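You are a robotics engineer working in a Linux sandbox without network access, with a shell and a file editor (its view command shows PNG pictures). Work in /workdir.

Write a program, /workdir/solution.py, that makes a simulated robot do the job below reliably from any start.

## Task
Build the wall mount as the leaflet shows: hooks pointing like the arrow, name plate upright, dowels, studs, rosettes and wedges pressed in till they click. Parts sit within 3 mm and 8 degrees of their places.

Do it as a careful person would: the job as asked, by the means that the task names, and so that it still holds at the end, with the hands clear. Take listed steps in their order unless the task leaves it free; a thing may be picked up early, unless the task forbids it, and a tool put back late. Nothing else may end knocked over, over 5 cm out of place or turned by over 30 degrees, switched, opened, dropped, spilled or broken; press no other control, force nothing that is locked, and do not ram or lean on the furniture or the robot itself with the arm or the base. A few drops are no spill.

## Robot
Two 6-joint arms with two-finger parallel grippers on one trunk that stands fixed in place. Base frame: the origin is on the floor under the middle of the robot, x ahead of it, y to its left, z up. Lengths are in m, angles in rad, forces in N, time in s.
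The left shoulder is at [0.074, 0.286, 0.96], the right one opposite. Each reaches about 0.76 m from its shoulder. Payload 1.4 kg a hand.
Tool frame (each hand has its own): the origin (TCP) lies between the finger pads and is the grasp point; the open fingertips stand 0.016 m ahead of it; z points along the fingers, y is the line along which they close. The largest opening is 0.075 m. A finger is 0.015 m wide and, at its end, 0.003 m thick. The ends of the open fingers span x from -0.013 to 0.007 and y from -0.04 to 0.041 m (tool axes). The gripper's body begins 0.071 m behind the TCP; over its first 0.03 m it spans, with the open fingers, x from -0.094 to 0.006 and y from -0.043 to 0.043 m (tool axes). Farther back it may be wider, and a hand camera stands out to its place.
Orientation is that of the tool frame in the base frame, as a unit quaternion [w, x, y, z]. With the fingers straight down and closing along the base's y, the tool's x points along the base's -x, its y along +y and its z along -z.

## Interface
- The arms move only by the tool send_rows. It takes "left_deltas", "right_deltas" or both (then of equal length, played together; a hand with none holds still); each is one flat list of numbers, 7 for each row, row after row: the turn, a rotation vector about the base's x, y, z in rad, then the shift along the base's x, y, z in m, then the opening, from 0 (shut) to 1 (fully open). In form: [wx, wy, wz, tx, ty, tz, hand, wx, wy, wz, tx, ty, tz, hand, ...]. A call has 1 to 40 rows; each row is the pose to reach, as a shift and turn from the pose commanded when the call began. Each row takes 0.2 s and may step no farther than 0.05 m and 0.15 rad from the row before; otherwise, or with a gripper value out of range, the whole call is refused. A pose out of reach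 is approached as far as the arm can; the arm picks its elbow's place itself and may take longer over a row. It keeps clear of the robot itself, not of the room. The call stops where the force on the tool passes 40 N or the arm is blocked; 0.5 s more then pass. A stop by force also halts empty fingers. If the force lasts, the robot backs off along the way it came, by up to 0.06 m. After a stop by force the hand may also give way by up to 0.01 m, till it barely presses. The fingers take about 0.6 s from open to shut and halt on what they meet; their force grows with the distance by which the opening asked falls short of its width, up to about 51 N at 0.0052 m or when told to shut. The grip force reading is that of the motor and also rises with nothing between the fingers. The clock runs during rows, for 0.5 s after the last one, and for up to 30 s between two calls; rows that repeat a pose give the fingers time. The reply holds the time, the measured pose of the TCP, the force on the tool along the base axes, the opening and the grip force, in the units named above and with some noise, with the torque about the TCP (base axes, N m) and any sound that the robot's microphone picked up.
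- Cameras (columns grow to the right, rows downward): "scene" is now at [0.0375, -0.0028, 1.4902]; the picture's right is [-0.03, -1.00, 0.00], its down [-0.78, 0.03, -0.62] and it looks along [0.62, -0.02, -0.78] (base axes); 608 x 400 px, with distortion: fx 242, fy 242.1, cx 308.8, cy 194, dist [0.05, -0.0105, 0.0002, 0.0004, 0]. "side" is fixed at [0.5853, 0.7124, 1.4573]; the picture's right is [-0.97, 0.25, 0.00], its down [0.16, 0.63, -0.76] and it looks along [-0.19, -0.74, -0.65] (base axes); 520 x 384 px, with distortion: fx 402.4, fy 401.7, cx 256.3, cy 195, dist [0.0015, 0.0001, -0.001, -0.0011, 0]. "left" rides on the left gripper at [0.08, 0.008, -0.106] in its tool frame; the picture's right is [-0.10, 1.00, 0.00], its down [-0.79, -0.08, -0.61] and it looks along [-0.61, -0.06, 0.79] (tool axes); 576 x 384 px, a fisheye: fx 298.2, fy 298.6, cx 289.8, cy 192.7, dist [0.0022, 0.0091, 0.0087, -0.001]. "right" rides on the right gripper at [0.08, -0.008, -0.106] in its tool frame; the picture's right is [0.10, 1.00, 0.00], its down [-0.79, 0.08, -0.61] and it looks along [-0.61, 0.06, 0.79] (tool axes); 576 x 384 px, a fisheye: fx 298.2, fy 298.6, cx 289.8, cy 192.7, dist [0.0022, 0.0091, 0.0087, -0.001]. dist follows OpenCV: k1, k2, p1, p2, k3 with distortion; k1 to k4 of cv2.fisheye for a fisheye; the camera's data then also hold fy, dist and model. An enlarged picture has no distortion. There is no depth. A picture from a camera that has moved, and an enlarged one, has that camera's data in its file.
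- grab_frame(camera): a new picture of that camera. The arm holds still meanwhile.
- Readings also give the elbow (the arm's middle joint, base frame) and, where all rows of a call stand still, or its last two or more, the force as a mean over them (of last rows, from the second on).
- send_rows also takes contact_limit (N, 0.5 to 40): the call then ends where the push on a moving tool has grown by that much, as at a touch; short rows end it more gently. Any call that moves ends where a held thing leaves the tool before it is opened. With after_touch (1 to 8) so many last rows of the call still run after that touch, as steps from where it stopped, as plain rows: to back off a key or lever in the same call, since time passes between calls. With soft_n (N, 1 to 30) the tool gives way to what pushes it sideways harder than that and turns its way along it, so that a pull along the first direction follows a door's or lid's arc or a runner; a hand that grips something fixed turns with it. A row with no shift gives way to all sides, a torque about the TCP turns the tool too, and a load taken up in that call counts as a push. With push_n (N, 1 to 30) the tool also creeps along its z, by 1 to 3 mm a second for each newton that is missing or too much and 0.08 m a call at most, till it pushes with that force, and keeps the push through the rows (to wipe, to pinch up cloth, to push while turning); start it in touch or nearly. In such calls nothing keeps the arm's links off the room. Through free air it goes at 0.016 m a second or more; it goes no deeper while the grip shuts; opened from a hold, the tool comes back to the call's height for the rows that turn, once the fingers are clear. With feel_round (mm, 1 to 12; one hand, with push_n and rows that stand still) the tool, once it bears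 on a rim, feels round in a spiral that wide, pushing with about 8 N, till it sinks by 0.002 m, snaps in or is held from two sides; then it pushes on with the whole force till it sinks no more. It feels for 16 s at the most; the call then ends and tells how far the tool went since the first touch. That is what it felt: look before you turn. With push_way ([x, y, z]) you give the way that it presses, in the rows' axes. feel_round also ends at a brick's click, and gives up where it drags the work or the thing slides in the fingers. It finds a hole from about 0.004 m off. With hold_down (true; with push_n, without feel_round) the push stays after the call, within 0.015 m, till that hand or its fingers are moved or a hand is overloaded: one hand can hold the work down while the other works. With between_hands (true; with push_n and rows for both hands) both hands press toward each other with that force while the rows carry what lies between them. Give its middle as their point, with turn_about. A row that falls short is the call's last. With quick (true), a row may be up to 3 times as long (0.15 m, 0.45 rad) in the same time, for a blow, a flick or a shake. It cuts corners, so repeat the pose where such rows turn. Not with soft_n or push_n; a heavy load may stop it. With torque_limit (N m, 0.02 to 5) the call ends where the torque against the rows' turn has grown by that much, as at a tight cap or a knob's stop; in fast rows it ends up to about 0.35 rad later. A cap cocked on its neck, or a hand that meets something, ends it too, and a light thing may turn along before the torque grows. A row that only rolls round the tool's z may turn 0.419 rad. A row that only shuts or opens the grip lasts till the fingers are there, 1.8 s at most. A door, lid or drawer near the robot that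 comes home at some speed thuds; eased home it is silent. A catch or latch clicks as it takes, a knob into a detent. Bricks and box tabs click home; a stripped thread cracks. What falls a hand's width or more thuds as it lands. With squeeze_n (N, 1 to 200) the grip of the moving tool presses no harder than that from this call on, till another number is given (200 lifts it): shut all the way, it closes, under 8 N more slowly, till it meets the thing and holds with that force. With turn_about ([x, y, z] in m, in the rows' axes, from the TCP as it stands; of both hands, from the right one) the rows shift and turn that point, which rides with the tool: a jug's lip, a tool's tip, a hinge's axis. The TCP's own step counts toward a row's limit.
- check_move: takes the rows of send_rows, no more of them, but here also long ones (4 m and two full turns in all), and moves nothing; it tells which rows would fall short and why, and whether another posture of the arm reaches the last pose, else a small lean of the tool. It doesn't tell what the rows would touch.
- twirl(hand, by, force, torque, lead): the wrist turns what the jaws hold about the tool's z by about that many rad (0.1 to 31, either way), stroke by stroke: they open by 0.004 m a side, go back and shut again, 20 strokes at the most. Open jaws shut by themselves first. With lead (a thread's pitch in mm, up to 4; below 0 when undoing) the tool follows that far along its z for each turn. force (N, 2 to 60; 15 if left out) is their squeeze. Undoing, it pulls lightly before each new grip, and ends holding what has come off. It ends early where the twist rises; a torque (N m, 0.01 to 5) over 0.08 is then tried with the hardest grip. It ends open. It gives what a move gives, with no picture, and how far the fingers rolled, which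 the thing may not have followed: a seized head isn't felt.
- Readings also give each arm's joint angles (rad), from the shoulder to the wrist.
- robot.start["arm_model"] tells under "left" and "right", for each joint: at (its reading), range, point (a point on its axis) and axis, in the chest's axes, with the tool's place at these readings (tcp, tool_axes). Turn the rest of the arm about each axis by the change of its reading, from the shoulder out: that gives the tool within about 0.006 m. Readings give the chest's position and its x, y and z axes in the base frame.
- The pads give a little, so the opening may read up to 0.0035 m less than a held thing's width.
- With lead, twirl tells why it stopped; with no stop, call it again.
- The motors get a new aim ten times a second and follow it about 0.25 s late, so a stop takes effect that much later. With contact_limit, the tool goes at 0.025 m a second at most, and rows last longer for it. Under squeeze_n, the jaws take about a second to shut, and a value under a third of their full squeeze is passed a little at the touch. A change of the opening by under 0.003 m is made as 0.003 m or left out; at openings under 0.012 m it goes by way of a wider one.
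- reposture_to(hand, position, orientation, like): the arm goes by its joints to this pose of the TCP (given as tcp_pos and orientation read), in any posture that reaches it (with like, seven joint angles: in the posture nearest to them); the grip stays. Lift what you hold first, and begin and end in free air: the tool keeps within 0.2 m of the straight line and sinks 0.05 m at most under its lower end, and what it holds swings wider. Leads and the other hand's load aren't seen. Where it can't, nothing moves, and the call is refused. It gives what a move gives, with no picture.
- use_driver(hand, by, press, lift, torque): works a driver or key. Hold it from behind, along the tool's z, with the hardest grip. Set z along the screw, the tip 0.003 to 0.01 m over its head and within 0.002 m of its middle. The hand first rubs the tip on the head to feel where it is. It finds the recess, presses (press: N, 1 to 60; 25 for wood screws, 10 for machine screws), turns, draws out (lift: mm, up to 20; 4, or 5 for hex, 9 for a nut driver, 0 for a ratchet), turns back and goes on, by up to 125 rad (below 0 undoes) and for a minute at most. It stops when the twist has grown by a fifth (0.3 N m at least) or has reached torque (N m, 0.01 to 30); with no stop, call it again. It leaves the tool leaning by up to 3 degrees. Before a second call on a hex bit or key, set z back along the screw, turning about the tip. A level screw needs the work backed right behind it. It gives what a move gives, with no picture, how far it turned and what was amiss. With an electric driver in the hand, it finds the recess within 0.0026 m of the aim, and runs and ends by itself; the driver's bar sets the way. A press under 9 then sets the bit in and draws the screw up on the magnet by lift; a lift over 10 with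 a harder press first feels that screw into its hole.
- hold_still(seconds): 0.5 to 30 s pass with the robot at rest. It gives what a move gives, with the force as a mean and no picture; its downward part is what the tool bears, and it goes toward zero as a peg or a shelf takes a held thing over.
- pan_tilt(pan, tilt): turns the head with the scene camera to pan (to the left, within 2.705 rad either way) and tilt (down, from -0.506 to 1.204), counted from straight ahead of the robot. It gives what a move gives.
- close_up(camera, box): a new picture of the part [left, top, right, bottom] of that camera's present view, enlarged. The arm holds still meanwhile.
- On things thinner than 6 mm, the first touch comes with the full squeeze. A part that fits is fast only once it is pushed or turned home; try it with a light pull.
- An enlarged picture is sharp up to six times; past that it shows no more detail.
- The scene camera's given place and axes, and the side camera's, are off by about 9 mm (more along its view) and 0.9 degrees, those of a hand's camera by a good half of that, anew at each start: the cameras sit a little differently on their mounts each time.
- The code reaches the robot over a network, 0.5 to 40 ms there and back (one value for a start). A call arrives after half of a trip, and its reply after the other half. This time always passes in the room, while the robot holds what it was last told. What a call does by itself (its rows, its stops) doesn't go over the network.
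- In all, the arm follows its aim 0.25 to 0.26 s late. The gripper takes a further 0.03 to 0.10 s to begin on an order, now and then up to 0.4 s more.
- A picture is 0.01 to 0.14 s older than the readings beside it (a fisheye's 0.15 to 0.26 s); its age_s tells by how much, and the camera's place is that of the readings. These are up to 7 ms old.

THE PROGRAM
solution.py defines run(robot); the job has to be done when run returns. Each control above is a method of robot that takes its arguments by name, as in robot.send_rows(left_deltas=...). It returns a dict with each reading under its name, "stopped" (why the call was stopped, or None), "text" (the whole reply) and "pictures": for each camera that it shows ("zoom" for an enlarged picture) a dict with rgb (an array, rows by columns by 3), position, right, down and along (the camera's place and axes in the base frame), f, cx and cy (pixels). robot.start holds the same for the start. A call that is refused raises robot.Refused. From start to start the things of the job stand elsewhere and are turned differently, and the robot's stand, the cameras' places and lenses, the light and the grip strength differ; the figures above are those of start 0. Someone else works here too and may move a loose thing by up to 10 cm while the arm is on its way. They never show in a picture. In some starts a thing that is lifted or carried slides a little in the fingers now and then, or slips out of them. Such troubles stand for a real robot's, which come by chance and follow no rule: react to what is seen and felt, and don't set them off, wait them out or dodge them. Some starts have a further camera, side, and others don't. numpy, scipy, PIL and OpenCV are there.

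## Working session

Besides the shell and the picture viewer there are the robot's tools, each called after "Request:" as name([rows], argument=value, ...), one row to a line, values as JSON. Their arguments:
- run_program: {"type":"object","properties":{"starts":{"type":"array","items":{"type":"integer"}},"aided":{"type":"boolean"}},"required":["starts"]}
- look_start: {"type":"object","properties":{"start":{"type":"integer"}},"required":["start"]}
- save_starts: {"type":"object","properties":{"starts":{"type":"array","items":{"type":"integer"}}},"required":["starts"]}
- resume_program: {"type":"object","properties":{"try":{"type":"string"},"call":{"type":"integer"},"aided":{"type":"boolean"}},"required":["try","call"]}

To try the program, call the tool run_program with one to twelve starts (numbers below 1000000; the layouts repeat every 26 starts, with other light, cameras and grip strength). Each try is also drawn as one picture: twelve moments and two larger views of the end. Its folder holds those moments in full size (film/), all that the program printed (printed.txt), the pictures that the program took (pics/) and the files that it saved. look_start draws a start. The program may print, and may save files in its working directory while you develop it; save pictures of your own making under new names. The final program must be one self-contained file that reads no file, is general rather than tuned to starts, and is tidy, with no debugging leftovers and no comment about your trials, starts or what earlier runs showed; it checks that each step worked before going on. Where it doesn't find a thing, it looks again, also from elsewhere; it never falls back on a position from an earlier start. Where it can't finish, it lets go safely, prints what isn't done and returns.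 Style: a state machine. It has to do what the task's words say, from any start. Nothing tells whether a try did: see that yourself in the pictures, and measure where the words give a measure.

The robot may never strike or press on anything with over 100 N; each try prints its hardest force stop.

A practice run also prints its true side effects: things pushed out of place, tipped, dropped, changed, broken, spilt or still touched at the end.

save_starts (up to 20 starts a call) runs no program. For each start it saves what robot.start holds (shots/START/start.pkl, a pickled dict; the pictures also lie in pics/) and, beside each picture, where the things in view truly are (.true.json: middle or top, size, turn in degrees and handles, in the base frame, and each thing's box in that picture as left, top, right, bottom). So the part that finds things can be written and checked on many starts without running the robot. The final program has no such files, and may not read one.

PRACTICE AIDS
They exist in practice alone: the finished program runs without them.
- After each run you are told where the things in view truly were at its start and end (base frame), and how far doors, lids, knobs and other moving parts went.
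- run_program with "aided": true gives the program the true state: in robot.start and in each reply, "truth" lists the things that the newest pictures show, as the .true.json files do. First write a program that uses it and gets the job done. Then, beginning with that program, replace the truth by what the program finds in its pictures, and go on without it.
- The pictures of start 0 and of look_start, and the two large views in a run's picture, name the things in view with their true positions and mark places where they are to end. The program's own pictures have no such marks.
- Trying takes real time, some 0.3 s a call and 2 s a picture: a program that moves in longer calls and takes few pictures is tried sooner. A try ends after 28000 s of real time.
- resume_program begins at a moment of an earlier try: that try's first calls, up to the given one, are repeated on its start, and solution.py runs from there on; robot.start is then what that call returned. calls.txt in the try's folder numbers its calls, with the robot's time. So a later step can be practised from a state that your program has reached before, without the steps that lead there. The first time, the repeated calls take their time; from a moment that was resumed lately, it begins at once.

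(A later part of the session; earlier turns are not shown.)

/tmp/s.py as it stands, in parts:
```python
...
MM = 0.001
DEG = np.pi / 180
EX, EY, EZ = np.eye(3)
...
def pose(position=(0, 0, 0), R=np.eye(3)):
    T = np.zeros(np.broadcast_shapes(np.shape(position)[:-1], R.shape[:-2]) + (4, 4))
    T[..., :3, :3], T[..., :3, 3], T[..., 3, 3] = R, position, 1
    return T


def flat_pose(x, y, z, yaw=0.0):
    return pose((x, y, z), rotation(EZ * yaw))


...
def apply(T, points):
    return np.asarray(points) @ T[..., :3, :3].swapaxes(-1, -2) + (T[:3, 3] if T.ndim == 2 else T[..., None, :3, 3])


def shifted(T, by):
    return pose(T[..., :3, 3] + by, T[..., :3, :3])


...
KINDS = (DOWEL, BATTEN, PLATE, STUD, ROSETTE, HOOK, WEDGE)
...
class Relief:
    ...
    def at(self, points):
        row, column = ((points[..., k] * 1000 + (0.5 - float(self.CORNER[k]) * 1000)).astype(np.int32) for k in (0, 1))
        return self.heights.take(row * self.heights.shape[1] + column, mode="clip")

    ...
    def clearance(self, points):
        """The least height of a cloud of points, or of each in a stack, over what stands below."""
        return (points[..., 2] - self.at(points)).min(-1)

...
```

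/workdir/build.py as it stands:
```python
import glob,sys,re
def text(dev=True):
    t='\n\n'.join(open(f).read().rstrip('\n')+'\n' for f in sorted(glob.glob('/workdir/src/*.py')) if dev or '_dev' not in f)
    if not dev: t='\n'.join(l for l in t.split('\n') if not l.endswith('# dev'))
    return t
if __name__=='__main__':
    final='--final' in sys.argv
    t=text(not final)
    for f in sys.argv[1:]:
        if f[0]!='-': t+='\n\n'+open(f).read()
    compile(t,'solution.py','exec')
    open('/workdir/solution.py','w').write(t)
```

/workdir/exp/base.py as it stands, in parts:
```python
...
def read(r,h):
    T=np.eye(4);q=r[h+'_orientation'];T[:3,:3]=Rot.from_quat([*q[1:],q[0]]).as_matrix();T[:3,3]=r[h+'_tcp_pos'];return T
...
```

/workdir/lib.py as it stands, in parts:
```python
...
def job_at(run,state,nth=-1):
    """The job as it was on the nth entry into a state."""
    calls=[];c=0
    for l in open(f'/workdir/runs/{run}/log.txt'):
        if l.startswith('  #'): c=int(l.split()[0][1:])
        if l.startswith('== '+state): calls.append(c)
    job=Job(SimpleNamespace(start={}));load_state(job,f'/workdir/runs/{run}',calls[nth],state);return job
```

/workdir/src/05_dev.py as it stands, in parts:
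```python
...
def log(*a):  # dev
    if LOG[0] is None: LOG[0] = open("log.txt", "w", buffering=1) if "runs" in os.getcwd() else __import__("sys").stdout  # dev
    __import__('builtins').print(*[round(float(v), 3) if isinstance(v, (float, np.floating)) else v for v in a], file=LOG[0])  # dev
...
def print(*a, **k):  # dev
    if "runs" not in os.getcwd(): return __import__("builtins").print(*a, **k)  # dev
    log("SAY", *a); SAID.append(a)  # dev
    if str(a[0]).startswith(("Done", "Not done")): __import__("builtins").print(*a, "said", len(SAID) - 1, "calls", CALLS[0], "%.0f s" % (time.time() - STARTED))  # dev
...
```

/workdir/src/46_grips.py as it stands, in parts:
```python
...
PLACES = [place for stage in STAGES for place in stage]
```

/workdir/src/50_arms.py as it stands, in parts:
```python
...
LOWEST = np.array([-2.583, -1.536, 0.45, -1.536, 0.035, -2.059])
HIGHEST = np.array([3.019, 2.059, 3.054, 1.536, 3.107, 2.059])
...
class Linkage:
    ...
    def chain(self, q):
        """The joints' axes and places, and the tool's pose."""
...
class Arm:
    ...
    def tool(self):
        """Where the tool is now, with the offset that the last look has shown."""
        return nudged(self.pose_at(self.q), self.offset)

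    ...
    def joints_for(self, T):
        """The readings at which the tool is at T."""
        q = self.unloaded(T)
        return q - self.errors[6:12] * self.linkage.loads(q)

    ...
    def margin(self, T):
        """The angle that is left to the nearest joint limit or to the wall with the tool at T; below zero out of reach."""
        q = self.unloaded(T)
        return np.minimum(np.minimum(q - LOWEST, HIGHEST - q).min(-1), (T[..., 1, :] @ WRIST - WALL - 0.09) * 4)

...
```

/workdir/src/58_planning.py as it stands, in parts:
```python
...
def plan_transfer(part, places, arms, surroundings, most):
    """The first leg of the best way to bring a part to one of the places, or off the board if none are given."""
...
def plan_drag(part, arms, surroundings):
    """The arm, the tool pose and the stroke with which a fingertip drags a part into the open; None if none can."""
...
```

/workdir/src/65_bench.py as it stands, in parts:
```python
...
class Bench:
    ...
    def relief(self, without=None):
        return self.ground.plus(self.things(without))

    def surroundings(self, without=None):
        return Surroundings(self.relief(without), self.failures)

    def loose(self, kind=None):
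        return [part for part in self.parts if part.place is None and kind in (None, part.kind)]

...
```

```bash
cd /workdir; free -m; nproc; cat /sys/fs/cgroup/memory.max 2>/dev/null; df -h /workdir | tail -1; du -sh runs; cat exp/smoke.py; cat exp/plan.py | head -40
```

```text
               total        used        free      shared  buff/cache   available
Mem:            3984         381        3448          13         405        3603
Swap:              0           0           0
2
/dev/vda        252G  6.6G   75G   9% /
4.6G	runs
# replays the first calls of an earlier run, to catch plain mistakes
from lib import *
import lib,os
RUN=sys.argv[1];files=list(picfiles(RUN).values());S=pickle.load(open(glob.glob('/workdir/shots/*/start.pkl')[0],'rb'))
class R:
    Refused=type('Refused',(Exception,),{});start=S;n=0
    def __init__(s): s.T={h:pose(S[h+'_tcp_pos'],Rotation.from_quat(np.roll(S[h+'_orientation'],-1)).as_matrix()) for h in HANDS};s.g={h:.075 for h in HANDS}
    def reply(s):
        d=dict(text='',stopped=None,clock=0)
        for h in HANDS: d.update({h+'_tcp_pos':s.T[h][:3,3],h+'_orientation':np.roll(Rotation.from_matrix(s.T[h][:3,:3]).as_quat(),1),h+'_finger_gap':s.g[h],h+'_wrist_force':[0,0,0],h+'_grip_force':0})
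        return d
    def send_rows(s,**k):
        for h in HANDS:
            if h+'_deltas' in k: r=k[h+'_deltas'][-7:];s.T[h]=nudged(s.T[h],np.r_[r[3:6],r[:3]]);s.g[h]=max(r[6]*.075,.0105)
        return s.reply()
    def pan_tilt(s,**k): return s.reply()
    def pic(s,name):
        p=loadpic(files[s.n]);s.n+=1
        if s.n>int(sys.argv[2]): raise SystemExit
        return dict(text='',pictures={name:p})
    def grab_frame(s,camera): return s.pic(camera)
    def close_up(s,camera,box): return s.pic('zoom')
run(R())
from lib import *
import os
M=mosaics();K={k.name:k for k in KINDS}
if not os.environ.get('V'): log.__globals__['LOG'][0]=open('/dev/null','w')
t0=time.time();print({k.name:len(grips_of(k).poses) for k in KINDS},len(finger_points(20,12)),len(body_points(20)),len(GRIPPER_CORNERS),time.time()-t0)
def desc(T): 
    z=T[:3,2];return '%+.0f/%.0f'%(np.arccos(-z[2])/DEG*np.sign(-T[2,0]+1e-9),np.arctan2(-T[0,1],T[1,1])/DEG)
for s in map(int,sys.argv[1:]):
    t0=time.time();parts=[Part(K[n],T) for n,T in pickle.load(open(f'v/det{s}.pkl','rb'))];arms=[Arm(h) for h in HANDS]
    for a in arms: a.base=inverse(flat_pose(*M[s]['c']))
    fixed=BARE_TRAY.plus([(LEAFLET,find_leaflet(M[s]['wide']))]);fixed.fill(apply(a.base,box_corners((-.2,.172),(-.44,.44),[0])),.125);fixed.fill(box_corners((-1,1),(-1,WALL),[0]),1)
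    out=[]
    for stage in STAGES:
        for it in range(20):
            places=[p for p in stage if not any(q.place is p for q in parts)]
            if not places: break
            loose=[p for p in parts if p.kind is stage[0].kind and p.place is None];best=None
            for most in(1,4):
                P=[]
                for p in loose:
                    r=plan_transfer(p,places,arms,Surroundings(fixed.plus(shapes_of([q for q in parts if q is not p]))),most)
                    if r: P.append(r)
                    if r and r.cost<(2.1 if most==1 else 3.6): break
                best=min(P,key=lambda r:r.cost,default=None)
                if best and best.cost<3.6: break
            if best is None:
                for p in loose:
                    st=Stop(p.kind,grips_of(p.kind),p.pose,arms);a=np.isfinite(st.costs).sum(1);d0=[desc(T) for T in st.tools[::len(st.tools)//8+1]];st.check(Surroundings(fixed.plus(shapes_of([q for q in parts if q is not p]))))
                    print('  ',p.kind.name,(p.middle/MM).round(),p.pose[:3,2].round(2),round(yaw_of(p.pose)/DEG),a,np.isfinite(st.costs).sum(1),d0,[desc(T) for T in st.tools[::len(st.tools)//8+1]])
                out.append('%s:FAIL'%stage[0].kind.name);loose[0].pose=places[0].pose;loose[0].place=places[0];continue
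            pl=best.target.place
            out.append('%s%s%s %.1f %s>%s%s'%(best.part.kind.name[0],best.arm.hand[0].upper(),'' if pl else '*',best.cost,desc(best.source.tool),desc(best.target.tool),''.join('!' if q.play<3*MM else '' for q in(best.source,best.target))+('^%.0f'%((best.target.pose[2,3]-pl.pose[2,3])/MM) if pl and pl.kind in(WEDGE,ROSETTE) else '')))
            best.part.pose=pl.pose if pl else best.target.pose;best.part.place=pl
            if pl and pl.clicks and best.target.pose[2,3]>pl.pose[2,3]+1e-4:
                r=plan_touch(apply(pl.pose,EZ*pl.kind.shape.corners[:,2].max()),8*MM*(pl.kind is WEDGE),arms,Surroundings(fixed.plus(shapes_of([q for q in parts if q is not best.part]))))
                out[-1]+=' press '+(r[0].hand[0]+desc(r[1])+str(r[1][:3,2].round(2)) if r else 'NONE')
    print(s,M[s]['c'][:2].round(2),'%.0fs'%(time.time()-t0),len(out),' | '.join(out),flush=True)
```

```bash
cd /workdir; cat > exp/strays.py <<'E'
# strays.py RUNS N [kinds]: how often a dropped part that lies level can be taken
from lib import *
log.__globals__['LOG'][0]=open('/dev/null','w')
rng=np.random.default_rng(1);N=int(sys.argv[2]);tot=Counter()
for run in sys.argv[1].split(','):
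    plans=[];n=-1
    for l in open(f'runs/{run}/log.txt'):
        if l.startswith('== PLAN'): n+=1
        if l.startswith('route ') and (not plans or plans[-1][1]!=n): plans.append((l.split()[1],n))
    for kind in KINDS:
        if len(sys.argv)>3 and kind.name not in sys.argv[3]: continue
        ns=[n for k,n in plans if k==kind.name];job=job_at(run,'PLAN',ns[len(ns)//2]);b=job.bench;b.failures=[]
        if not b.loose(kind): continue
        part=b.loose(kind)[0];places=[p for p in PLACES if p.kind is kind and p not in [q.place for q in b.parts]];S=b.surroundings(part);src=part.middle;out=[];t=time.time()
        while len(out)<N:
            pl=places[rng.integers(len(places))];xy=src[:2]+rng.uniform(.1,1)*(pl.pose[:2,3]-src[:2])+rng.normal(0,.045,2)
            if xy[0]<-.22: continue
            r=rng.choice({'dowel':[1,1,1,1,0],'batten':[0,0,0,1],'plate':[0,0,0,0,1],'stud':[2,2,2,1],'rosette':[1,1,2,3,3],'hook':[1,2,1,2,3],'wedge':[1,1,1,2]}[kind.name]);yaw=rng.uniform(-np.pi,np.pi)
            T=flat_pose(*xy,float(S.relief.at(np.r_[xy,0])),yaw)@kind.rests[r].pose
            P=apply(T,kind.shape.skin)
            if S.relief.clearance(P)<-.6*MM or (S.relief.at(P)>P[:,2].min()-MM).mean()<.6: continue
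            part.pose=T;tr=plan_transfer(part,places,job.rig.arms,S,4);res='ok' if tr else 'none'
            if not tr:
                d=plan_drag(part,job.rig.arms,S);res='nodrag'
                if d:
                    part.pose=shifted(T,d[2]);res='dragok' if plan_transfer(part,places,job.rig.arms,S,4) else 'dragno'
            elif tr.source.play<2.2*MM: res='tight'
            out.append(res);tot[kind.name,res]+=1
            if res not in('ok','tight'): print('   ',run,kind.name,res,'rest',r,(T[:3,3]/MM).round(),'yaw',round(yaw/DEG),flush=True)
        print(run,kind.name,dict(Counter(out)),'%.0fs'%(time.time()-t),flush=True)
print(sorted(tot.items()))
E
python3 build.py; ./py exp/smoke.py 012_start19 29 | tail -3; (nice ./py exp/strays.py 018_start52,018_start60,018_start97,018_start61 20 > v/strays0.txt 2>&1 &) ; sleep 45; cat v/strays0.txt
```

```text
== SURVEY dowel 17 s, cpu 17, 432 MB
  #53 t0 right 22  at [-334.3 -421.5  290.2] F [0, 0, 0] gap 26.0/0 
     lag [0.0 0.0 0.0 | 0.0 0.0 0.0]
```

```bash
cd /workdir; ./py exp/smoke.py 012_start19 29 | grep -A8 -i "crash\|SAY\|Trace" | head -20; echo 14 > limit.txt; touch noinspect.txt; cp solution.py exp/sol_019.py; cat v/strays0.txt
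```

```text
018_start52 dowel {'ok': 20} 46s
    018_start52 batten dragno rest 1 [ 14. -98.  39.] yaw -43
    018_start52 batten dragno rest 1 [ -20. -134.   39.] yaw -105
    018_start52 batten dragno rest 1 [ -17. -121.   39.] yaw -132
    018_start52 batten dragno rest 1 [ 21. -92.  39.] yaw -137
    018_start52 batten dragno rest 1 [ -17. -104.   39.] yaw -90
    018_start52 batten dragno rest 1 [-21. -50.  39.] yaw -21
    018_start52 batten dragno rest 1 [-27. -27.  39.] yaw 160
018_start52 batten {'ok': 13, 'dragno': 7} 31s
```

Request:
run_program(starts=[53,55,56,57,59,62])

```text
start 53: the program ran to its end; ended at 1428 s after 1028 calls; force stops 0; side effects: none; picture: runs/019_start53/film.png
truly, at the start (base frame, m): walnut batten middle [0.468, 0.243, 0.758], turned -90.0 degrees; pine hook middle [0.356, 0.462, 0.749], turned -156.0 degrees; pine hook middle [0.605, 0.39, 0.786], turned -104.0 degrees; walnut batten middle [0.588, -0.431, 0.755], turned -90.0 degrees; pine hook middle [0.499, 0.464, 0.749], turned -119.0 degrees; pine hook middle [0.447, 0.307, 0.786], turned 127.0 degrees; name plate middle [0.318, 0.015, 0.755], turned 178.0 degrees; maple dowel middle [0.296, -0.398, 0.768], turned -154.0 degrees; maple dowel middle [0.353, -0.194, 0.768], turned -40.0 degrees; maple dowel middle [0.458, -0.287, 0.768], turned 77.0 degrees; maple dowel middle [0.54, -0.22, 0.768], turned 66.0 degrees; red wedge middle [0.343, -0.38, 0.769], turned -90.0 degrees; red wedge middle [0.413, -0.38, 0.769], turned -90.0 degrees; red wedge middle [0.483, -0.38, 0.769], turned -90.0 degrees; red wedge middle [0.553, -0.38, 0.769], turned -90.0 degrees; brass stud middle [0.354, -0.114, 0.766], turned 135.0 degrees
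truly, at the end (base frame, m): walnut batten middle [0.488, 0.073, 0.777], turned -90.0 degrees; pine hook middle [0.458, 0.073, 0.805], turned -90.0 degrees; pine hook middle [0.539, -0.078, 0.805], turned -90.0 degrees; walnut batten middle [0.488, -0.077, 0.777], turned -90.0 degrees; pine hook middle [0.459, -0.077, 0.805], turned -90.0 degrees; pine hook middle [0.541, 0.073, 0.805], turned -91.0 degrees; name plate middle [0.489, -0.002, 0.774], turned -90.0 degrees; maple dowel middle [0.409, -0.077, 0.774], turned 161.0 degrees; maple dowel middle [0.567, 0.073, 0.774], turned -70.0 degrees; maple dowel middle [0.409, 0.073, 0.774], turned 32.0 degrees; maple dowel middle [0.567, -0.077, 0.774], turned 66.0 degrees; red wedge middle [0.343, -0.38, 0.769], turned -90.0 degrees; red wedge middle [0.435, 0.073, 0.788], turned -89.0 degrees; red wedge middle [0.435, -0.077, 0.788], turned -90.0 degrees; red wedge middle [0.517, 0.073, 0.788], turned -91.0 degrees; brass stud middle [0.488, -0.033, 0.775], turned -90.0 degrees
Not done: 1 x wedge said 20 calls 1028 2448 s

start 55: the program ran to its end; ended at 1297 s after 868 calls; force stops 0; side effects: none; picture: runs/019_start55/film.png
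truly, at the start (base frame, m): walnut batten middle [0.468, 0.143, 0.758], turned -90.0 degrees; pine hook middle [0.407, 0.31, 0.786], turned 78.0 degrees; pine hook middle [0.299, 0.278, 0.786], turned 125.0 degrees; walnut batten middle [0.468, -0.347, 0.758], turned -90.0 degrees; pine hook middle [0.537, 0.364, 0.76], turned 167.0 degrees; pine hook middle [0.482, 0.37, 0.749], turned -162.0 degrees; name plate middle [0.293, -0.333, 0.755], turned -103.0 degrees; maple dowel middle [0.304, -0.483, 0.768], turned -60.0 degrees; maple dowel middle [0.282, -0.162, 0.757], turned 88.0 degrees; maple dowel middle [0.365, -0.254, 0.768], turned -166.0 degrees; maple dowel middle [0.592, -0.353, 0.768], turned -173.0 degrees; red wedge middle [0.343, -0.48, 0.769], turned -90.0 degrees; red wedge middle [0.413, -0.48, 0.769], turned -90.0 degrees; red wedge middle [0.483, -0.48, 0.769], turned -90.0 degrees; red wedge middle [0.553, -0.48, 0.769], turned -90.0 degrees; brass stud middle [0.514, 0.19, 0.766], turned 28.0 degrees
truly, at the end (base frame, m): walnut batten middle [0.488, -0.028, 0.777], turned -90.0 degrees; pine hook middle [0.541, -0.177, 0.805], turned -90.0 degrees; pine hook middle [0.541, -0.028, 0.805], turned -91.0 degrees; walnut batten middle [0.488, -0.177, 0.777], turned -90.0 degrees; pine hook middle [0.459, -0.177, 0.805], turned -89.0 degrees; pine hook middle [0.459, -0.028, 0.805], turned -90.0 degrees; name plate middle [0.488, -0.103, 0.774], turned -90.0 degrees; maple dowel middle [0.567, -0.178, 0.774], turned -90.0 degrees; maple dowel middle [0.567, -0.028, 0.774], turned 12.0 degrees; maple dowel middle [0.409, -0.177, 0.774], turned 148.0 degrees; maple dowel middle [0.409, -0.027, 0.774], turned 22.0 degrees; red wedge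 middle [0.435, -0.027, 0.788], turned -90.0 degrees; red wedge middle [0.435, -0.177, 0.788], turned -90.0 degrees; red wedge middle [0.517, -0.178, 0.788], turned -90.0 degrees; red wedge middle [0.517, -0.028, 0.788], turned -91.0 degrees; brass stud middle [0.488, -0.071, 0.775], turned 13.0 degrees
Done. said 5 calls 868 2292 s

start 56: the program ran to its end; ended at 1167 s after 769 calls; force stops 0; side effects: none; picture: runs/019_start56/film.png
truly, at the start (base frame, m): walnut batten middle [0.649, 0.432, 0.758], turned -177.0 degrees; pine hook middle [0.44, 0.319, 0.786], turned 76.0 degrees; pine hook middle [0.56, 0.287, 0.786], turned 10.0 degrees; walnut batten middle [0.518, -0.197, 0.758], turned -90.0 degrees; pine hook middle [0.385, 0.469, 0.786], turned 2.0 degrees; pine hook middle [0.364, 0.277, 0.786], turned -99.0 degrees; name plate middle [0.353, 0.057, 0.755], turned 147.0 degrees; maple dowel middle [0.343, -0.363, 0.768], turned -149.0 degrees; maple dowel middle [0.357, -0.223, 0.768], turned 137.0 degrees; maple dowel middle [0.649, -0.379, 0.757], turned 54.0 degrees; maple dowel middle [0.625, -0.294, 0.768], turned -59.0 degrees; red wedge middle [0.393, -0.33, 0.769], turned -90.0 degrees; red wedge middle [0.463, -0.33, 0.769], turned -90.0 degrees; red wedge middle [0.533, -0.33, 0.769], turned -90.0 degrees; red wedge middle [0.603, -0.33, 0.769], turned -90.0 degrees; brass stud middle [0.362, 0.339, 0.766], turned -176.0 degrees
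truly, at the end (base frame, m): walnut batten middle [0.539, 0.123, 0.777], turned 90.0 degrees; pine hook middle [0.51, 0.124, 0.805], turned -90.0 degrees; pine hook middle [0.51, -0.026, 0.805], turned -90.0 degrees; walnut batten middle [0.539, -0.026, 0.777], turned -90.0 degrees; pine hook middle [0.592, -0.027, 0.805], turned -90.0 degrees; pine hook middle [0.592, 0.123, 0.805], turned -90.0 degrees; name plate middle [0.539, 0.049, 0.774], turned -91.0 degrees; maple dowel middle [0.46, -0.027, 0.774], turned 93.0 degrees; maple dowel middle [0.618, 0.124, 0.774], turned 151.0 degrees; maple dowel middle [0.46, 0.123, 0.774], turned 99.0 degrees; maple dowel middle [0.618, -0.026, 0.774], turned 17.0 degrees; red wedge middle [0.486, -0.027, 0.788], turned -91.0 degrees; red wedge middle [0.486, 0.123, 0.788], turned -90.0 degrees; red wedge middle [0.568, -0.027, 0.788], turned -90.0 degrees; red wedge middle [0.568, 0.123, 0.788], turned -90.0 degrees; brass stud middle [0.539, 0.079, 0.775], turned -101.0 degrees
Done. said 1 calls 769 2068 s

start 57: the program ran to its end; ended at 1449 s after 962 calls; force stops 0; side effects: none; picture: runs/019_start57/film.png
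truly, at the start (base frame, m): walnut batten middle [0.568, 0.343, 0.758], turned -90.0 degrees; pine hook middle [0.405, 0.427, 0.786], turned 159.0 degrees; pine hook middle [0.546, 0.432, 0.786], turned 50.0 degrees; walnut batten middle [0.517, -0.145, 0.758], turned 84.0 degrees; pine hook middle [0.41, 0.152, 0.786], turned -83.0 degrees; pine hook middle [0.672, 0.513, 0.786], turned 104.0 degrees; name plate middle [0.423, 0.343, 0.755], turned -67.0 degrees; maple dowel middle [0.39, -0.28, 0.768], turned 132.0 degrees; maple dowel middle [0.537, -0.304, 0.768], turned -96.0 degrees; maple dowel middle [0.589, -0.33, 0.757], turned -33.0 degrees; maple dowel middle [0.688, -0.185, 0.768], turned 57.0 degrees; red wedge middle [0.443, -0.28, 0.769], turned -90.0 degrees; red wedge middle [0.513, -0.28, 0.769], turned -90.0 degrees; red wedge middle [0.583, -0.28, 0.769], turned -90.0 degrees; red wedge middle [0.653, -0.28, 0.769], turned -90.0 degrees; brass stud middle [0.406, 0.485, 0.766], turned 58.0 degrees
truly, at the end (base frame, m): walnut batten middle [0.589, 0.172, 0.777], turned -90.0 degrees; pine hook middle [0.649, 0.028, 0.812], turned -88.0 degrees; pine hook middle [0.56, 0.172, 0.805], turned -90.0 degrees; walnut batten middle [0.588, 0.023, 0.777], turned 90.0 degrees; pine hook middle [0.641, 0.172, 0.805], turned -90.0 degrees; pine hook middle [0.558, 0.023, 0.805], turned -90.0 degrees; name plate middle [0.588, 0.097, 0.774], turned -90.0 degrees; maple dowel middle [0.668, 0.172, 0.774], turned -170.0 degrees; maple dowel middle [0.667, 0.022, 0.774], turned -96.0 degrees; maple dowel middle [0.509, 0.023, 0.774], turned 27.0 degrees; maple dowel middle [0.51, 0.173, 0.774], turned 69.0 degrees; red wedge middle [0.535, 0.023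, 0.788], turned -90.0 degrees; red wedge middle [0.535, 0.173, 0.788], turned 90.0 degrees; red wedge middle [0.617, 0.172, 0.788], turned -90.0 degrees; red wedge middle [0.615, 0.021, 0.79], turned -87.0 degrees; brass stud middle [0.588, 0.129, 0.775], turned 12.0 degrees
Not done: 1 x wedge said 7 calls 961 2588 s

start 59: the program ran to its end; ended at 1193 s after 803 calls; force stops 0; side effects: none; picture: runs/019_start59/film.png
truly, at the start (base frame, m): walnut batten middle [0.518, 0.193, 0.758], turned -90.0 degrees; pine hook middle [0.36, 0.366, 0.786], turned 106.0 degrees; pine hook middle [0.645, 0.323, 0.786], turned -14.0 degrees; walnut batten middle [0.518, -0.297, 0.758], turned -90.0 degrees; pine hook middle [0.476, 0.282, 0.786], turned 155.0 degrees; pine hook middle [0.591, 0.311, 0.786], turned -31.0 degrees; name plate middle [0.38, -0.08, 0.755], turned 127.0 degrees; maple dowel middle [0.352, -0.26, 0.768], turned -99.0 degrees; maple dowel middle [0.352, -0.307, 0.768], turned 8.0 degrees; maple dowel middle [0.414, -0.49, 0.746], turned -5.0 degrees; maple dowel middle [0.63, -0.276, 0.768], turned 0.0 degrees; red wedge middle [0.393, -0.43, 0.769], turned -90.0 degrees; red wedge middle [0.463, -0.43, 0.769], turned -90.0 degrees; red wedge middle [0.533, -0.43, 0.769], turned -90.0 degrees; red wedge middle [0.603, -0.43, 0.769], turned -90.0 degrees; brass stud middle [0.395, 0.182, 0.766], turned -126.0 degrees
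truly, at the end (base frame, m): walnut batten middle [0.539, 0.023, 0.777], turned -90.0 degrees; pine hook middle [0.592, 0.023, 0.805], turned -91.0 degrees; pine hook middle [0.51, -0.127, 0.805], turned -90.0 degrees; walnut batten middle [0.539, -0.127, 0.777], turned -90.0 degrees; pine hook middle [0.51, 0.023, 0.805], turned -90.0 degrees; pine hook middle [0.592, -0.127, 0.805], turned -90.0 degrees; name plate middle [0.539, -0.052, 0.774], turned -90.0 degrees; maple dowel middle [0.618, 0.023, 0.774], turned -99.0 degrees; maple dowel middle [0.46, -0.127, 0.774], turned -8.0 degrees; maple dowel middle [0.46, 0.023, 0.774], turned -85.0 degrees; maple dowel middle [0.618, -0.127, 0.774], turned -1.0 degrees; red wedge middle [0.486, 0.023, 0.788], turned -90.0 degrees; red wedge middle [0.486, -0.127, 0.788], turned -90.0 degrees; red wedge middle [0.568, 0.023, 0.788], turned -91.0 degrees; red wedge middle [0.568, -0.127, 0.788], turned -90.0 degrees; brass stud middle [0.539, -0.021, 0.775], turned 174.0 degrees
Done. said 2 calls 803 2142 s

start 62: the program ran to its end; ended at 1528 s after 1087 calls; force stops 4, the hardest at 40 N; side effects: none; picture: runs/019_start62/film.png
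truly, at the start (base frame, m): walnut batten middle [0.628, 0.461, 0.758], turned 175.0 degrees; pine hook middle [0.563, 0.286, 0.786], turned -123.0 degrees; pine hook middle [0.513, 0.401, 0.786], turned 121.0 degrees; walnut batten middle [0.518, -0.197, 0.758], turned -90.0 degrees; pine hook middle [0.418, 0.525, 0.749], turned 170.0 degrees; pine hook middle [0.358, 0.256, 0.786], turned -108.0 degrees; name plate middle [0.362, 0.057, 0.755], turned -78.0 degrees; maple dowel middle [0.628, -0.381, 0.757], turned -76.0 degrees; maple dowel middle [0.369, -0.317, 0.768], turned 104.0 degrees; maple dowel middle [0.436, -0.298, 0.768], turned -152.0 degrees; maple dowel middle [0.603, -0.295, 0.768], turned 107.0 degrees; red wedge middle [0.393, -0.33, 0.769], turned -90.0 degrees; red wedge middle [0.463, -0.33, 0.769], turned -90.0 degrees; red wedge middle [0.533, -0.33, 0.769], turned -90.0 degrees; red wedge middle [0.603, -0.33, 0.769], turned -90.0 degrees; brass stud middle [0.481, 0.28, 0.766], turned 141.0 degrees
truly, at the end (base frame, m): walnut batten middle [0.538, 0.123, 0.777], turned 90.0 degrees; pine hook middle [0.592, 0.122, 0.805], turned -91.0 degrees; pine hook middle [0.509, 0.123, 0.805], turned -90.0 degrees; walnut batten middle [0.538, -0.027, 0.777], turned -90.0 degrees; pine hook middle [0.509, -0.027, 0.805], turned -90.0 degrees; pine hook middle [0.591, -0.027, 0.805], turned -90.0 degrees; name plate middle [0.538, 0.048, 0.774], turned -90.0 degrees; maple dowel middle [0.459, 0.123, 0.774], turned 13.0 degrees; maple dowel middle [0.617, 0.123, 0.774], turned 165.0 degrees; maple dowel middle [0.459, -0.027, 0.774], turned 149.0 degrees; maple dowel middle [0.617, -0.027, 0.774], turned 108.0 degrees; red wedge middle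 [0.485, 0.123, 0.788], turned -90.0 degrees; red wedge middle [0.485, -0.027, 0.788], turned -91.0 degrees; red wedge middle [0.567, -0.027, 0.788], turned -90.0 degrees; red wedge middle [0.567, 0.123, 0.788], turned -91.0 degrees; brass stud middle [0.538, 0.017, 0.775], turned 36.0 degrees
Done. said 7 calls 1087 2620 s
```

```bash
cd /workdir; W=150 ./tr 019; grep -v "^   " v/strays0.txt
```

```text
--- 019_start53
175 CARRY batten SAY carry: the right hand did not get through: stopped in row 9 (right hand): the held thing left the tool; the commanded pose is now
177 RECOVER batten SAY The batten has left the fingers.
240 CHECK plate SAY The plate is off its place.
359 ENTER rosette BLOCKED
374 ENTER rosette BLOCKED
464 ALIGN hook SAY align: the hook does not show in the fingers as it should
466 RECOVER hook release at [-144.    0.    0.] +65/-90 False
471 ALIGN hook release at [-145.072   -4.       0.   ] +56/-120 False
476 ALIGN hook SAY align: the hook does not show in the fingers as it should
478 RECOVER hook release at [ -96. -212.    0.] +56/-90 False
483 ALIGN hook SAY align: the hook does not show in the fingers as it should
592 GRASP wedge SAY grasp: the fingers stay 22 mm short of their place on the wedge
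690 GRASP wedge SAY grasp: the fingers stay 42 mm short of their place on the wedge
705 GRASP wedge SAY grasp: the fingers stay 25 mm short of their place on the wedge
720 GRASP wedge SAY grasp: the fingers stay 42 mm short of their place on the wedge
735 GRASP wedge SAY grasp: the fingers stay 43 mm short of their place on the wedge
750 GRASP wedge SAY grasp: the fingers stay 42 mm short of their place on the wedge
765 GRASP wedge SAY grasp: the fingers stay 43 mm short of their place on the wedge
780 GRASP wedge SAY grasp: the fingers stay 42 mm short of their place on the wedge
795 GRASP wedge SAY grasp: the fingers stay 20 mm short of their place on the wedge
810 GRASP wedge SAY grasp: the fingers stay 43 mm short of their place on the wedge
825 GRASP wedge SAY grasp: the fingers stay 42 mm short of their place on the wedge
840 GRASP wedge SAY grasp: the fingers stay 44 mm short of their place on the wedge
855 GRASP wedge SAY grasp: the fingers stay 41 mm short of their place on the wedge
870 GRASP wedge SAY grasp: the fingers stay 42 mm short of their place on the wedge
875 PLAN None GIVE UP wedge
878 FINISH None SAY Not done: 1 x wedge
--- 019_start55
46 ENTER dowel BLOCKED
395 CARRY hook SAY carry: the right hand did not get through: stopped in row 12 (right hand): the held thing left the tool; the commanded pose is now 
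397 RECOVER hook SAY The hook has left the fingers.
457 ALIGN hook SAY align: the hook does not show in the fingers as it should
459 RECOVER hook release at [-79.572 254.311   9.53 ] -26/-120 False
464 ALIGN hook SAY align: the hook does not show in the fingers as it should
466 RECOVER hook release at [-56.   215.     9.53] -26/90 False
471 ALIGN hook SAY align: the hook does not show in the fingers as it should
738 FINISH None SAY Done.
--- 019_start56
253 GRASP stud SAY grasp: the fingers stay 4 mm short of their place on the stud
633 FINISH None SAY Done.
--- 019_start57
121 ENTER dowel BLOCKED
245 CHECK plate SAY The plate is off its place.
367 ENTER rosette BLOCKED
377 ENTER rosette BLOCKED
770 CHECK wedge SAY The wedge is not where it was taken to be.
779 CHECK wedge SAY The wedge is not where it was taken to be.
788 CHECK wedge SAY The wedge is not where it was taken to be.
797 CHECK wedge SAY The wedge is not where it was taken to be.
806 CHECK wedge SAY The wedge is not where it was taken to be.
817 DRAG wedge SAY No hand can take the wedge as it lies.
819 FINISH wedge SAY Not done: 1 x wedge
--- 019_start59
220 APPROACH plate SAY The plate is not where it was taken to be.
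340 ENTER rosette BLOCKED
424 APPROACH hook SAY approach: the hook has moved
452 ALIGN hook release at [-160.   -0.    0.] +56/0 False
683 FINISH None SAY Done.
--- 019_start62
51 ENTER dowel BLOCKED
63 ENTER dowel BLOCKED
78 ENTER dowel BLOCKED
166 ENTER dowel BLOCKED
181 ENTER dowel BLOCKED
309 ENTER stud BLOCKED
347 ALIGN stud SAY align: the hand or the stud met something on the way down
349 RECOVER stud release at [-158.   90.    2.] -30/45 False
352 CARRY stud SAY carry: the left hand did not get through: stopped in row 5 (left hand): the force on the tool passed its limit at 40 N (the reading
354 RECOVER stud release at [-158.   90.    2.] -30/45 False
359 ALIGN stud release at [-158.   90.    2.] -35/45 False
383 CHECK plate SAY The plate is off its place.
433 ALIGN stud SAY align: the hand or the stud met something on the way down
435 RECOVER stud release at [-158.   90.    2.] -25/30 False
438 CARRY stud SAY carry: the left hand did not get through: stopped in row 4 (left hand): the force on the tool passed its limit at 40 N (the reading
440 RECOVER stud release at [-158.   90.    2.] -25/30 False
464 CHECK plate SAY The plate is off its place.
602 PUSH hook SAY push: the hook stops short
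604 RECOVER hook release at [-160.   -0.    0.] +19/0 False
932 FINISH None SAY Done.
018_start52 dowel {'ok': 20} 46s
018_start52 batten {'ok': 13, 'dragno': 7} 31s
018_start52 plate {'ok': 16, 'dragno': 4} 22s
018_start52 stud {'dragno': 11, 'ok': 7, 'dragok': 1, 'tight': 1} 81s
018_start52 rosette {'ok': 19, 'dragok': 1} 84s
018_start52 hook {'ok': 20} 39s
018_start52 wedge {'dragno': 4, 'ok': 13, 'dragok': 3} 54s
018_start60 dowel {'ok': 19, 'dragno': 1} 45s
018_start60 batten {'ok': 15, 'dragno': 5} 26s
018_start60 plate {'dragno': 6, 'ok': 14} 26s
018_start60 stud {'dragno': 4, 'ok': 14, 'dragok': 1, 'tight': 1} 46s
018_start60 rosette {'ok': 20} 47s
018_start60 hook {'ok': 20} 33s
018_start60 wedge {'ok': 9, 'dragno': 5, 'dragok': 6} 58s
018_start97 dowel {'ok': 20} 46s
018_start97 batten {'dragno': 5, 'ok': 15} 31s
018_start97 plate {'ok': 16, 'dragno': 4} 30s
018_start97 stud {'ok': 12, 'tight': 2, 'dragno': 5, 'dragok': 1} 75s
018_start97 rosette {'ok': 18, 'dragok': 1, 'tight': 1} 106s
018_start97 hook {'ok': 20} 41s
018_start97 wedge {'ok': 7, 'tight': 2, 'dragno': 8, 'dragok': 3} 56s
018_start61 dowel {'ok': 20} 44s
018_start61 batten {'ok': 16, 'dragno': 4} 14s
018_start61 plate {'ok': 14, 'dragno': 6} 21s
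018_start61 stud {'ok': 15, 'dragok': 1, 'dragno': 3, 'tight': 1} 38s
018_start61 rosette {'ok': 19, 'dragno': 1} 38s
018_start61 hook {'ok': 19, 'dragok': 1} 32s
018_start61 wedge {'dragno': 10, 'dragok': 2, 'ok': 7, 'nodrag': 1} 67s
[(('batten', 'dragno'), 21), (('batten', 'ok'), 59), (('dowel', 'dragno'), 1), (('dowel', 'ok'), 79), (('hook', 'dragok'), 1), (('hook', 'ok'), 79), (('plate', 'dragno'), 20), (('plate', 'ok'), 60), (('rosette', 'dragno'), 1), (('rosette', 'dragok'), 2), (('rosette', 'ok'), 76), (('rosette', 'tight'), 1), (('stud', 'dragno'), 23), (('stud', 'dragok'), 4), (('stud', 'ok'), 48), (('stud', 'tight'), 5), (('wedge', 'dragno'), 27), (('wedge', 'dragok'), 14), (('wedge', 'nodrag'), 1), (('wedge', 'ok'), 36), (('wedge', 'tight'), 2)]
```

```bash
cd /workdir; awk '/== PLAN/{n++} {a[NR]=$0} /SAY grasp: the fingers stay 42/{c++; if(c==1){for(i=NR-42;i<=NR;i++) print a[i]; exit}}' runs/019_start53/log.txt | grep -v "close_up\|grab_frame" | cut -c1-230
```

```text
== SURVEY wedge 2088 s, cpu 192, 465 MB
  #789 t1183 left 26  at [-283.9  419.2  284.1] F [1.1, 0.9, 0.0] gap 7.2/0
     lag [-1.8 2.2 1.7 | -0.0 0.0 0.2]
tray at [0.0 0.1 -0.0 | -0.0 0.0 0.0] 0.789
== PLAN None 2097 s, cpu 194, 465 MB
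route wedge 4.531 [(1, [28.0, -75.0, 28.0], 1.0)]
route wedge 4.531 [(1, [28.0, -75.0, 28.0], 1.0)]
plan right 4.531 width 18.0 ('+41/1', 7.0, array([-144.5, -378. ,    1.2])) ('+40/-0', 4.5, array([ 28.5, -75. ,  28. ])) grip [-12.95    0.     40.969]
== APPROACH wedge 2099 s, cpu 196, 465 MB
  #795 t1190 right 15  at [-170.3 -379.7  104.4] F [1.2, 0.0, 0.5] gap 31.7/0
     lag [1.3 1.4 -0.5 | -0.1 -0.1 0.2]
look right False 630 0.816 [0.1 -0.4 -0.7 | 0.2 0.1 -0.1]
refit wedge [-1.1 0.1 0.2 | 0.2 -0.4 0.5] 0.827 at [-145.6 -377.9    1.3]
  #798 t1192 right 7 {'contact_limit': 20} at [-170.3 -379.2   84. ] F [-0.1, -0.4, 1.7] gap 31.7/0
     lag [-0.8 1.0 -29.7 | -0.1 -0.3 0.6]
look right False 504 0.797 [0.1 0.7 0.4 | 0.0 -0.1 0.3]
refit wedge [-0.4 -0.1 0.0 | -0.0 0.3 0.2] 0.852 at [-146.  -377.9    1.4]
== GRASP wedge 2110 s, cpu 196, 465 MB
  #801 t1193 right 9 {'contact_limit': 15} at [-170.3 -379.1   84. ] F [0.0, 0.5, 0.4] gap 31.7/0
     lag [9.5 0.5 -42.2 | -0.1 -0.0 0.5]
look right False 506 0.799 [-0.1 -0.1 -0.0 | 0.0 0.0 -0.0]
miss [-10.3 -0.5 41.7 | 0.1 0.0 -0.5]
  #803 t1195 right 10 {'contact_limit': 15} at [-168.5 -378.8   82.7] F [-0.7, 0.2, -0.7] gap 31.7/0
     lag [13.7 0.6 -46.9 | -0.3 -0.1 0.5]
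look right False 499 0.788 [-0.3 -0.7 0.2 | -0.0 0.0 -0.2]
miss [-8.8 -0.8 40.6 | 0.2 0.2 -0.3]
  #805 t1198 right 10 {'contact_limit': 15} at [-169.4 -377.9   83.3] F [-0.9, 0.6, -0.3] gap 31.7/0
     lag [14.9 0.3 -47.6 | 0.0 -0.2 0.2]
look right False 509 0.789 [0.3 0.3 -0.0 | 0.1 0.0 0.0]
miss [-9.3 0.4 41.2 | -0.2 0.1 0.2]
SAY grasp: the fingers stay 42 mm short of their place on the wedge
```

```bash
cd /workdir; grep -n "^79[0-9]\|^80[0-9]" runs/019_start53/calls.txt | head -0; head -3 runs/019_start53/calls.txt; awk '$1>=797 && $1<=803' runs/019_start53/calls.txt | cut -c1-400; grep -B1 -A1 "^plan right" runs/019_start53/log.txt | grep "^plan" | tail -18 | cut -c1-200;  cat > /tmp/q.py <<'E'
from lib import *
job=job_at('019_start53','GRASP',-13);arm=job.arm
print(arm.q, LOWEST, HIGHEST);print(arm.read[:3,3],arm.base[:3,3],arm.errors[:6]/DEG)
T=job.transfer.source.tool
for up in (0,.02,.04,.06,.08):
    U=shifted(T,EZ*up);q=arm.joints_for(U);ax,pts,tool=arm.linkage.chain(q);print(up,q.round(2),arm.margin(U).round(2),'J4',pts[3].round(3),'J5',pts[4].round(3),'elbow',pts[2].round(3),'tool',tool[:3,3].round(3))
E
./py /tmp/q.py; sed -n 62,99p src/45_gripper.py
```

```text
1 2.4 s send_rows
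2 3.9 s send_rows
3 5.0 s pan_tilt
797 1190.5 s close_up
798 1192.2 s send_rows
799 1192.2 s grab_frame
800 1192.4 s close_up
801 1193.2 s send_rows
802 1193.3 s grab_frame
803 1194.9 s send_rows
plan right 1.005 width 40.0 ('+0/30', 7.0, array([-155.5,    6.8,   -0.1])) ('+0/90', 7.0, array([-37.6, -75. ,  19. ])) grip [ 8. -2. 60.]
plan right 2.126 width 18.0 ('+40/-0', 7.0, array([-145.1, -378.2,    0. ])) ('+40/-0', 4.5, array([-53.5,  75. ,  19. ])) grip [-12.95   -0.     40.969]
plan right 2.067 width 18.0 ('+40/0', 7.0, array([ -75.1, -378.2,    0. ])) ('+40/-0', 4.5, array([-53.5,  75. ,  19. ])) grip [-12.95    0.     40.969]
plan right 2.067 width 18.0 ('+40/-0', 7.0, array([  -5. , -378.2,    0. ])) ('+40/-0', 4.5, array([-53.5, -75. ,  19. ])) grip [-12.95    0.     40.969]
plan right 4.277 width 18.0 ('+40/0', 7.0, array([  65. , -378.2,    0. ])) ('+40/-0', 4.5, array([28.5, 75. , 28. ])) grip [-12.95    0.     40.969]
plan right 4.531 width 18.0 ('+41/1', 7.0, array([-144.5, -378. ,    1.2])) ('+40/-0', 4.5, array([ 28.5, -75. ,  28. ])) grip [-12.95    0.     40.969]
plan right 4.539 width 18.0 ('+41/1', 7.0, array([-146. , -377.9,    1.4])) ('+40/-0', 4.5, array([ 28.5, -75. ,  28. ])) grip [-12.95    0.     40.969]
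plan right 4.602 width 18.0 ('+41/2', 7.0, array([-146. , -378.1,    1.7])) ('+40/-0', 4.5, array([ 28.5, -75. ,  28. ])) grip [-12.95    0.     40.969]
plan right 4.65 width 18.0 ('+41/2', 7.0, array([-146.5, -378.1,    3. ])) ('+40/-0', 4.5, array([ 28.5, -75. ,  28. ])) grip [-12.95    0.     40.969]
plan right 4.613 width 18.0 ('+42/2', 7.0, array([-147.3, -377.9,    2. ])) ('+40/-0', 4.5, array([ 28.5, -75. ,  28. ])) grip [-12.95    0.     40.969]
plan right 4.609 width 18.0 ('+41/2', 7.0, array([-147.2, -378. ,    2. ])) ('+40/-0', 4.5, array([ 28.5, -75. ,  28. ])) grip [-12.95    0.     40.969]
plan right 4.603 width 18.0 ('+41/2', 7.0, array([-146.8, -378.1,    1.8])) ('+40/-0', 4.5, array([ 28.5, -75. ,  28. ])) grip [-12.95    0.     40.969]
plan right 4.652 width 18.0 ('+41/2', 7.0, array([-146.8, -378.1,    3.1])) ('+40/-0', 4.5, array([ 28.5, -75. ,  28. ])) grip [-12.95    0.     40.969]
plan right 4.723 width 18.0 ('+42/3', 7.0, array([-147.6, -378.2,    2.7])) ('+40/-0', 4.5, array([ 28.5, -75. ,  28. ])) grip [-12.95    0.     40.969]
plan right 4.753 width 18.0 ('+41/2', 7.0, array([-147.2, -378.1,    2.1])) ('+40/-0', 4.5, array([ 28.5, -75. ,  28. ])) grip [-12.95    0.     40.969]
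plan right 4.817 width 18.0 ('+42/2', 7.0, array([-146.6, -378. ,    3.1])) ('+40/-0', 4.5, array([ 28.5, -75. ,  28. ])) grip [-12.95    0.     40.969]
plan right 4.753 width 18.0 ('+42/2', 7.0, array([-147.5, -378. ,    2.1])) ('+40/-0', 4.5, array([ 28.5, -75. ,  28. ])) grip [-12.95    0.     40.969]
plan right 4.738 width 18.0 ('+41/2', 7.0, array([-146.9, -378.1,    1.8])) ('+40/-0', 4.5, array([ 28.5, -75. ,  28. ])) grip [-12.95    0.     40.969]
[-0.428  -0.2124  2.7637 -0.0923  1.3013 -0.3296] [-2.583 -1.536  0.45  -1.536  0.035 -2.059] [3.019 2.059 3.054 1.536 3.107 2.059]
[ 0.3169 -0.3836  0.8369] [-0.5022  0.0064 -0.7343] [ 0.5254  0.1448 -0.023   0.9966 -0.9233 -0.7963]
0 [-0.4   0.05  2.8  -0.4   1.32 -0.31] 0.25 J4 [ 0.208 -0.362  1.005] J5 [ 0.251 -0.38   0.948] elbow [ 0.091 -0.313  1.224] tool [ 0.328 -0.382  0.794]
0.02 [-0.4  -0.06  2.77 -0.26  1.32 -0.31] 0.28 J4 [ 0.208 -0.362  1.025] J5 [ 0.251 -0.38   0.968] elbow [ 0.064 -0.302  1.224] tool [ 0.329 -0.382  0.815]
0.04 [-0.4  -0.15  2.73 -0.13  1.32 -0.31] 0.32 J4 [ 0.208 -0.362  1.045] J5 [ 0.252 -0.38   0.988] elbow [ 0.041 -0.292  1.221] tool [ 0.329 -0.382  0.835]
0.06 [-0.4  -0.23  2.69 -0.    1.32 -0.3 ] 0.36 J4 [ 0.209 -0.362  1.066] J5 [ 0.252 -0.38   1.008] elbow [ 0.022 -0.284  1.217] tool [ 0.329 -0.382  0.855]
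0.08 [-0.4  -0.3   2.63  0.11  1.32 -0.3 ] 0.42 J4 [ 0.209 -0.362  1.086] J5 [ 0.252 -0.38   1.029] elbow [ 0.008 -0.278  1.213] tool [ 0.33  -0.382  0.875]
@functools.lru_cache(maxsize=None)
def finger_points(gap_mm, shut_mm):
    """Points on the fingers' lower parts at this gap, and on their tips when shut to the other one."""
    points = []
    for k, z in enumerate(np.r_[16:-12:-2.5, -12:-39:-3.25] * MM):
        far, thick = (np.interp(-z, -FINGER[:, 0], FINGER[:, column]) for column in (1, 2))
        across = np.linspace(far, FINGER_EDGE, 2 if k % 2 else int((FINGER_EDGE - far) / (6 * MM if k else 3 * MM)) + 2)
        inside = [0] + [(shut_mm - gap_mm) * MM / 2] * (k < 5) + [thick / 2] * (k > 8)
        points += [box_corners(across, [thick], [z]), box_corners(across if k == 0 else across[[0, -1]], inside, [z])]
    points = np.vstack(points) + EY * gap_mm * MM / 2
    return np.vstack([points, points * (1, -1, 1)]).astype(np.float32)


@functools.lru_cache(maxsize=None)
def body_points(gap_mm):
    """Points on the rest of the hand: the fingers' roots, the housing, the camera on its stalk, and the wrist."""
    half = gap_mm * MM / 2
    roots = [(x, side * (half + thick), z) for z, far, thick in FINGER[2:] for x in (far, FINGER_EDGE) for side in (-1, 1)]
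    camera = [(x, y, z) for x, z in ((0.067, -0.112), (0.088, -0.096), (0.104, -0.117), (0.083, -0.133))
              for y in (-0.023, 0.023)]
    pieces = ((np.vstack([roots, box_corners((-0.096, 0.009), (-0.047, 0.047), (-0.1, -0.06))]), 13),
              (box_corners((0.0, 0.08), (-0.012, 0.012), (-0.116, -0.096)), 14), (camera, 12),
              (drum(-0.044, 0, 0.034, (-0.2, -0.1)), 22))
    return np.vstack([Solid(corners).skin(spacing * MM) for corners, spacing in pieces]).astype(np.float32)


def hand_points(gap):
    return np.vstack([finger_points(round(gap / MM), round(gap / MM))[::3], body_points(round(gap / MM))])


def wrist_points(tools):
    """Points under the wrist's motor, which stands out forward however the hand is rolled."""
    along = tools[..., :3, 2]
    middle = tools[..., :3, :] @ WRIST + 0.06 * unit(EX - along[..., :1] * along)
    return middle[..., None, :] + np.vstack([drum(0, 0, 0.05, [-0.015]), drum(0, 0, 0.025, [-0.042])[::2]])


GRIPPER_CORNERS = Solid(np.vstack([finger_points(20, 20), body_points(20)])).corners
```

```bash
cd /workdir; ls runs/019_start53/film; python3 - <<'E'
import cv2,glob
fs=sorted(glob.glob('/workdir/runs/019_start53/film/*.png'));print([cv2.imread(f).shape for f in fs[:2]])
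E
grep -A14 "^plan right 2.126" runs/019_start53/log.txt | head -1; awk '/^plan right 2.126/{p=1} /SAY grasp/{if(p)exit} p' runs/019_start53/log.txt | grep "^  #.* t\|lag" | cut -c1-200
```

```text
00_0s.png
01_89s.png
02_189s.png
03_422s.png
04_612s.png
05_775s.png
06_951s.png
07_1170s.png
08_1260s.png
09_1337s.png
10_1391s.png
11_1428s.png
[(400, 640, 3), (400, 640, 3)]
plan right 2.126 width 18.0 ('+40/-0', 7.0, array([-145.1, -378.2,    0. ])) ('+40/-0', 4.5, array([-53.5,  75. ,  19. ])) grip [-12.95   -0.     40.969]
  #686 t1013 right 15  at [-170.1 -379.   102.1] F [-0.8, 0.0, 0.7] gap 31.9/0
     lag [1.7 1.0 1.2 | -0.2 -0.1 0.2]
  #689 t1015 right 7 {'contact_limit': 20} at [-168.8 -378.6   81.6] F [-0.1, -0.4, 0.7] gap 31.9/0
     lag [-0.8 0.8 -28.0 | 0.1 -0.9 0.7]
  #692 t1019 right 9 {'contact_limit': 15} at [-158.4 -377.5   69.4] F [-1.2, 1.0, 0.4] gap 31.9/0
     lag [-0.8 -0.1 -27.7 | 0.1 -0.8 0.4]
  #694 t1022 right 10 {'contact_limit': 15} at [-158.4 -378.6   64. ] F [-1.1, -0.7, -0.4] gap 31.9/0
     lag [-0.6 0.7 -28.0 | -0.0 -1.0 0.7]
  #696 t1025 right 10 {'contact_limit': 15} at [-159.5 -377.4   63.9] F [0.0, 0.1, 1.0] gap 31.9/0
     lag [0.7 -0.3 -27.7 | -0.1 -0.9 0.1]
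```

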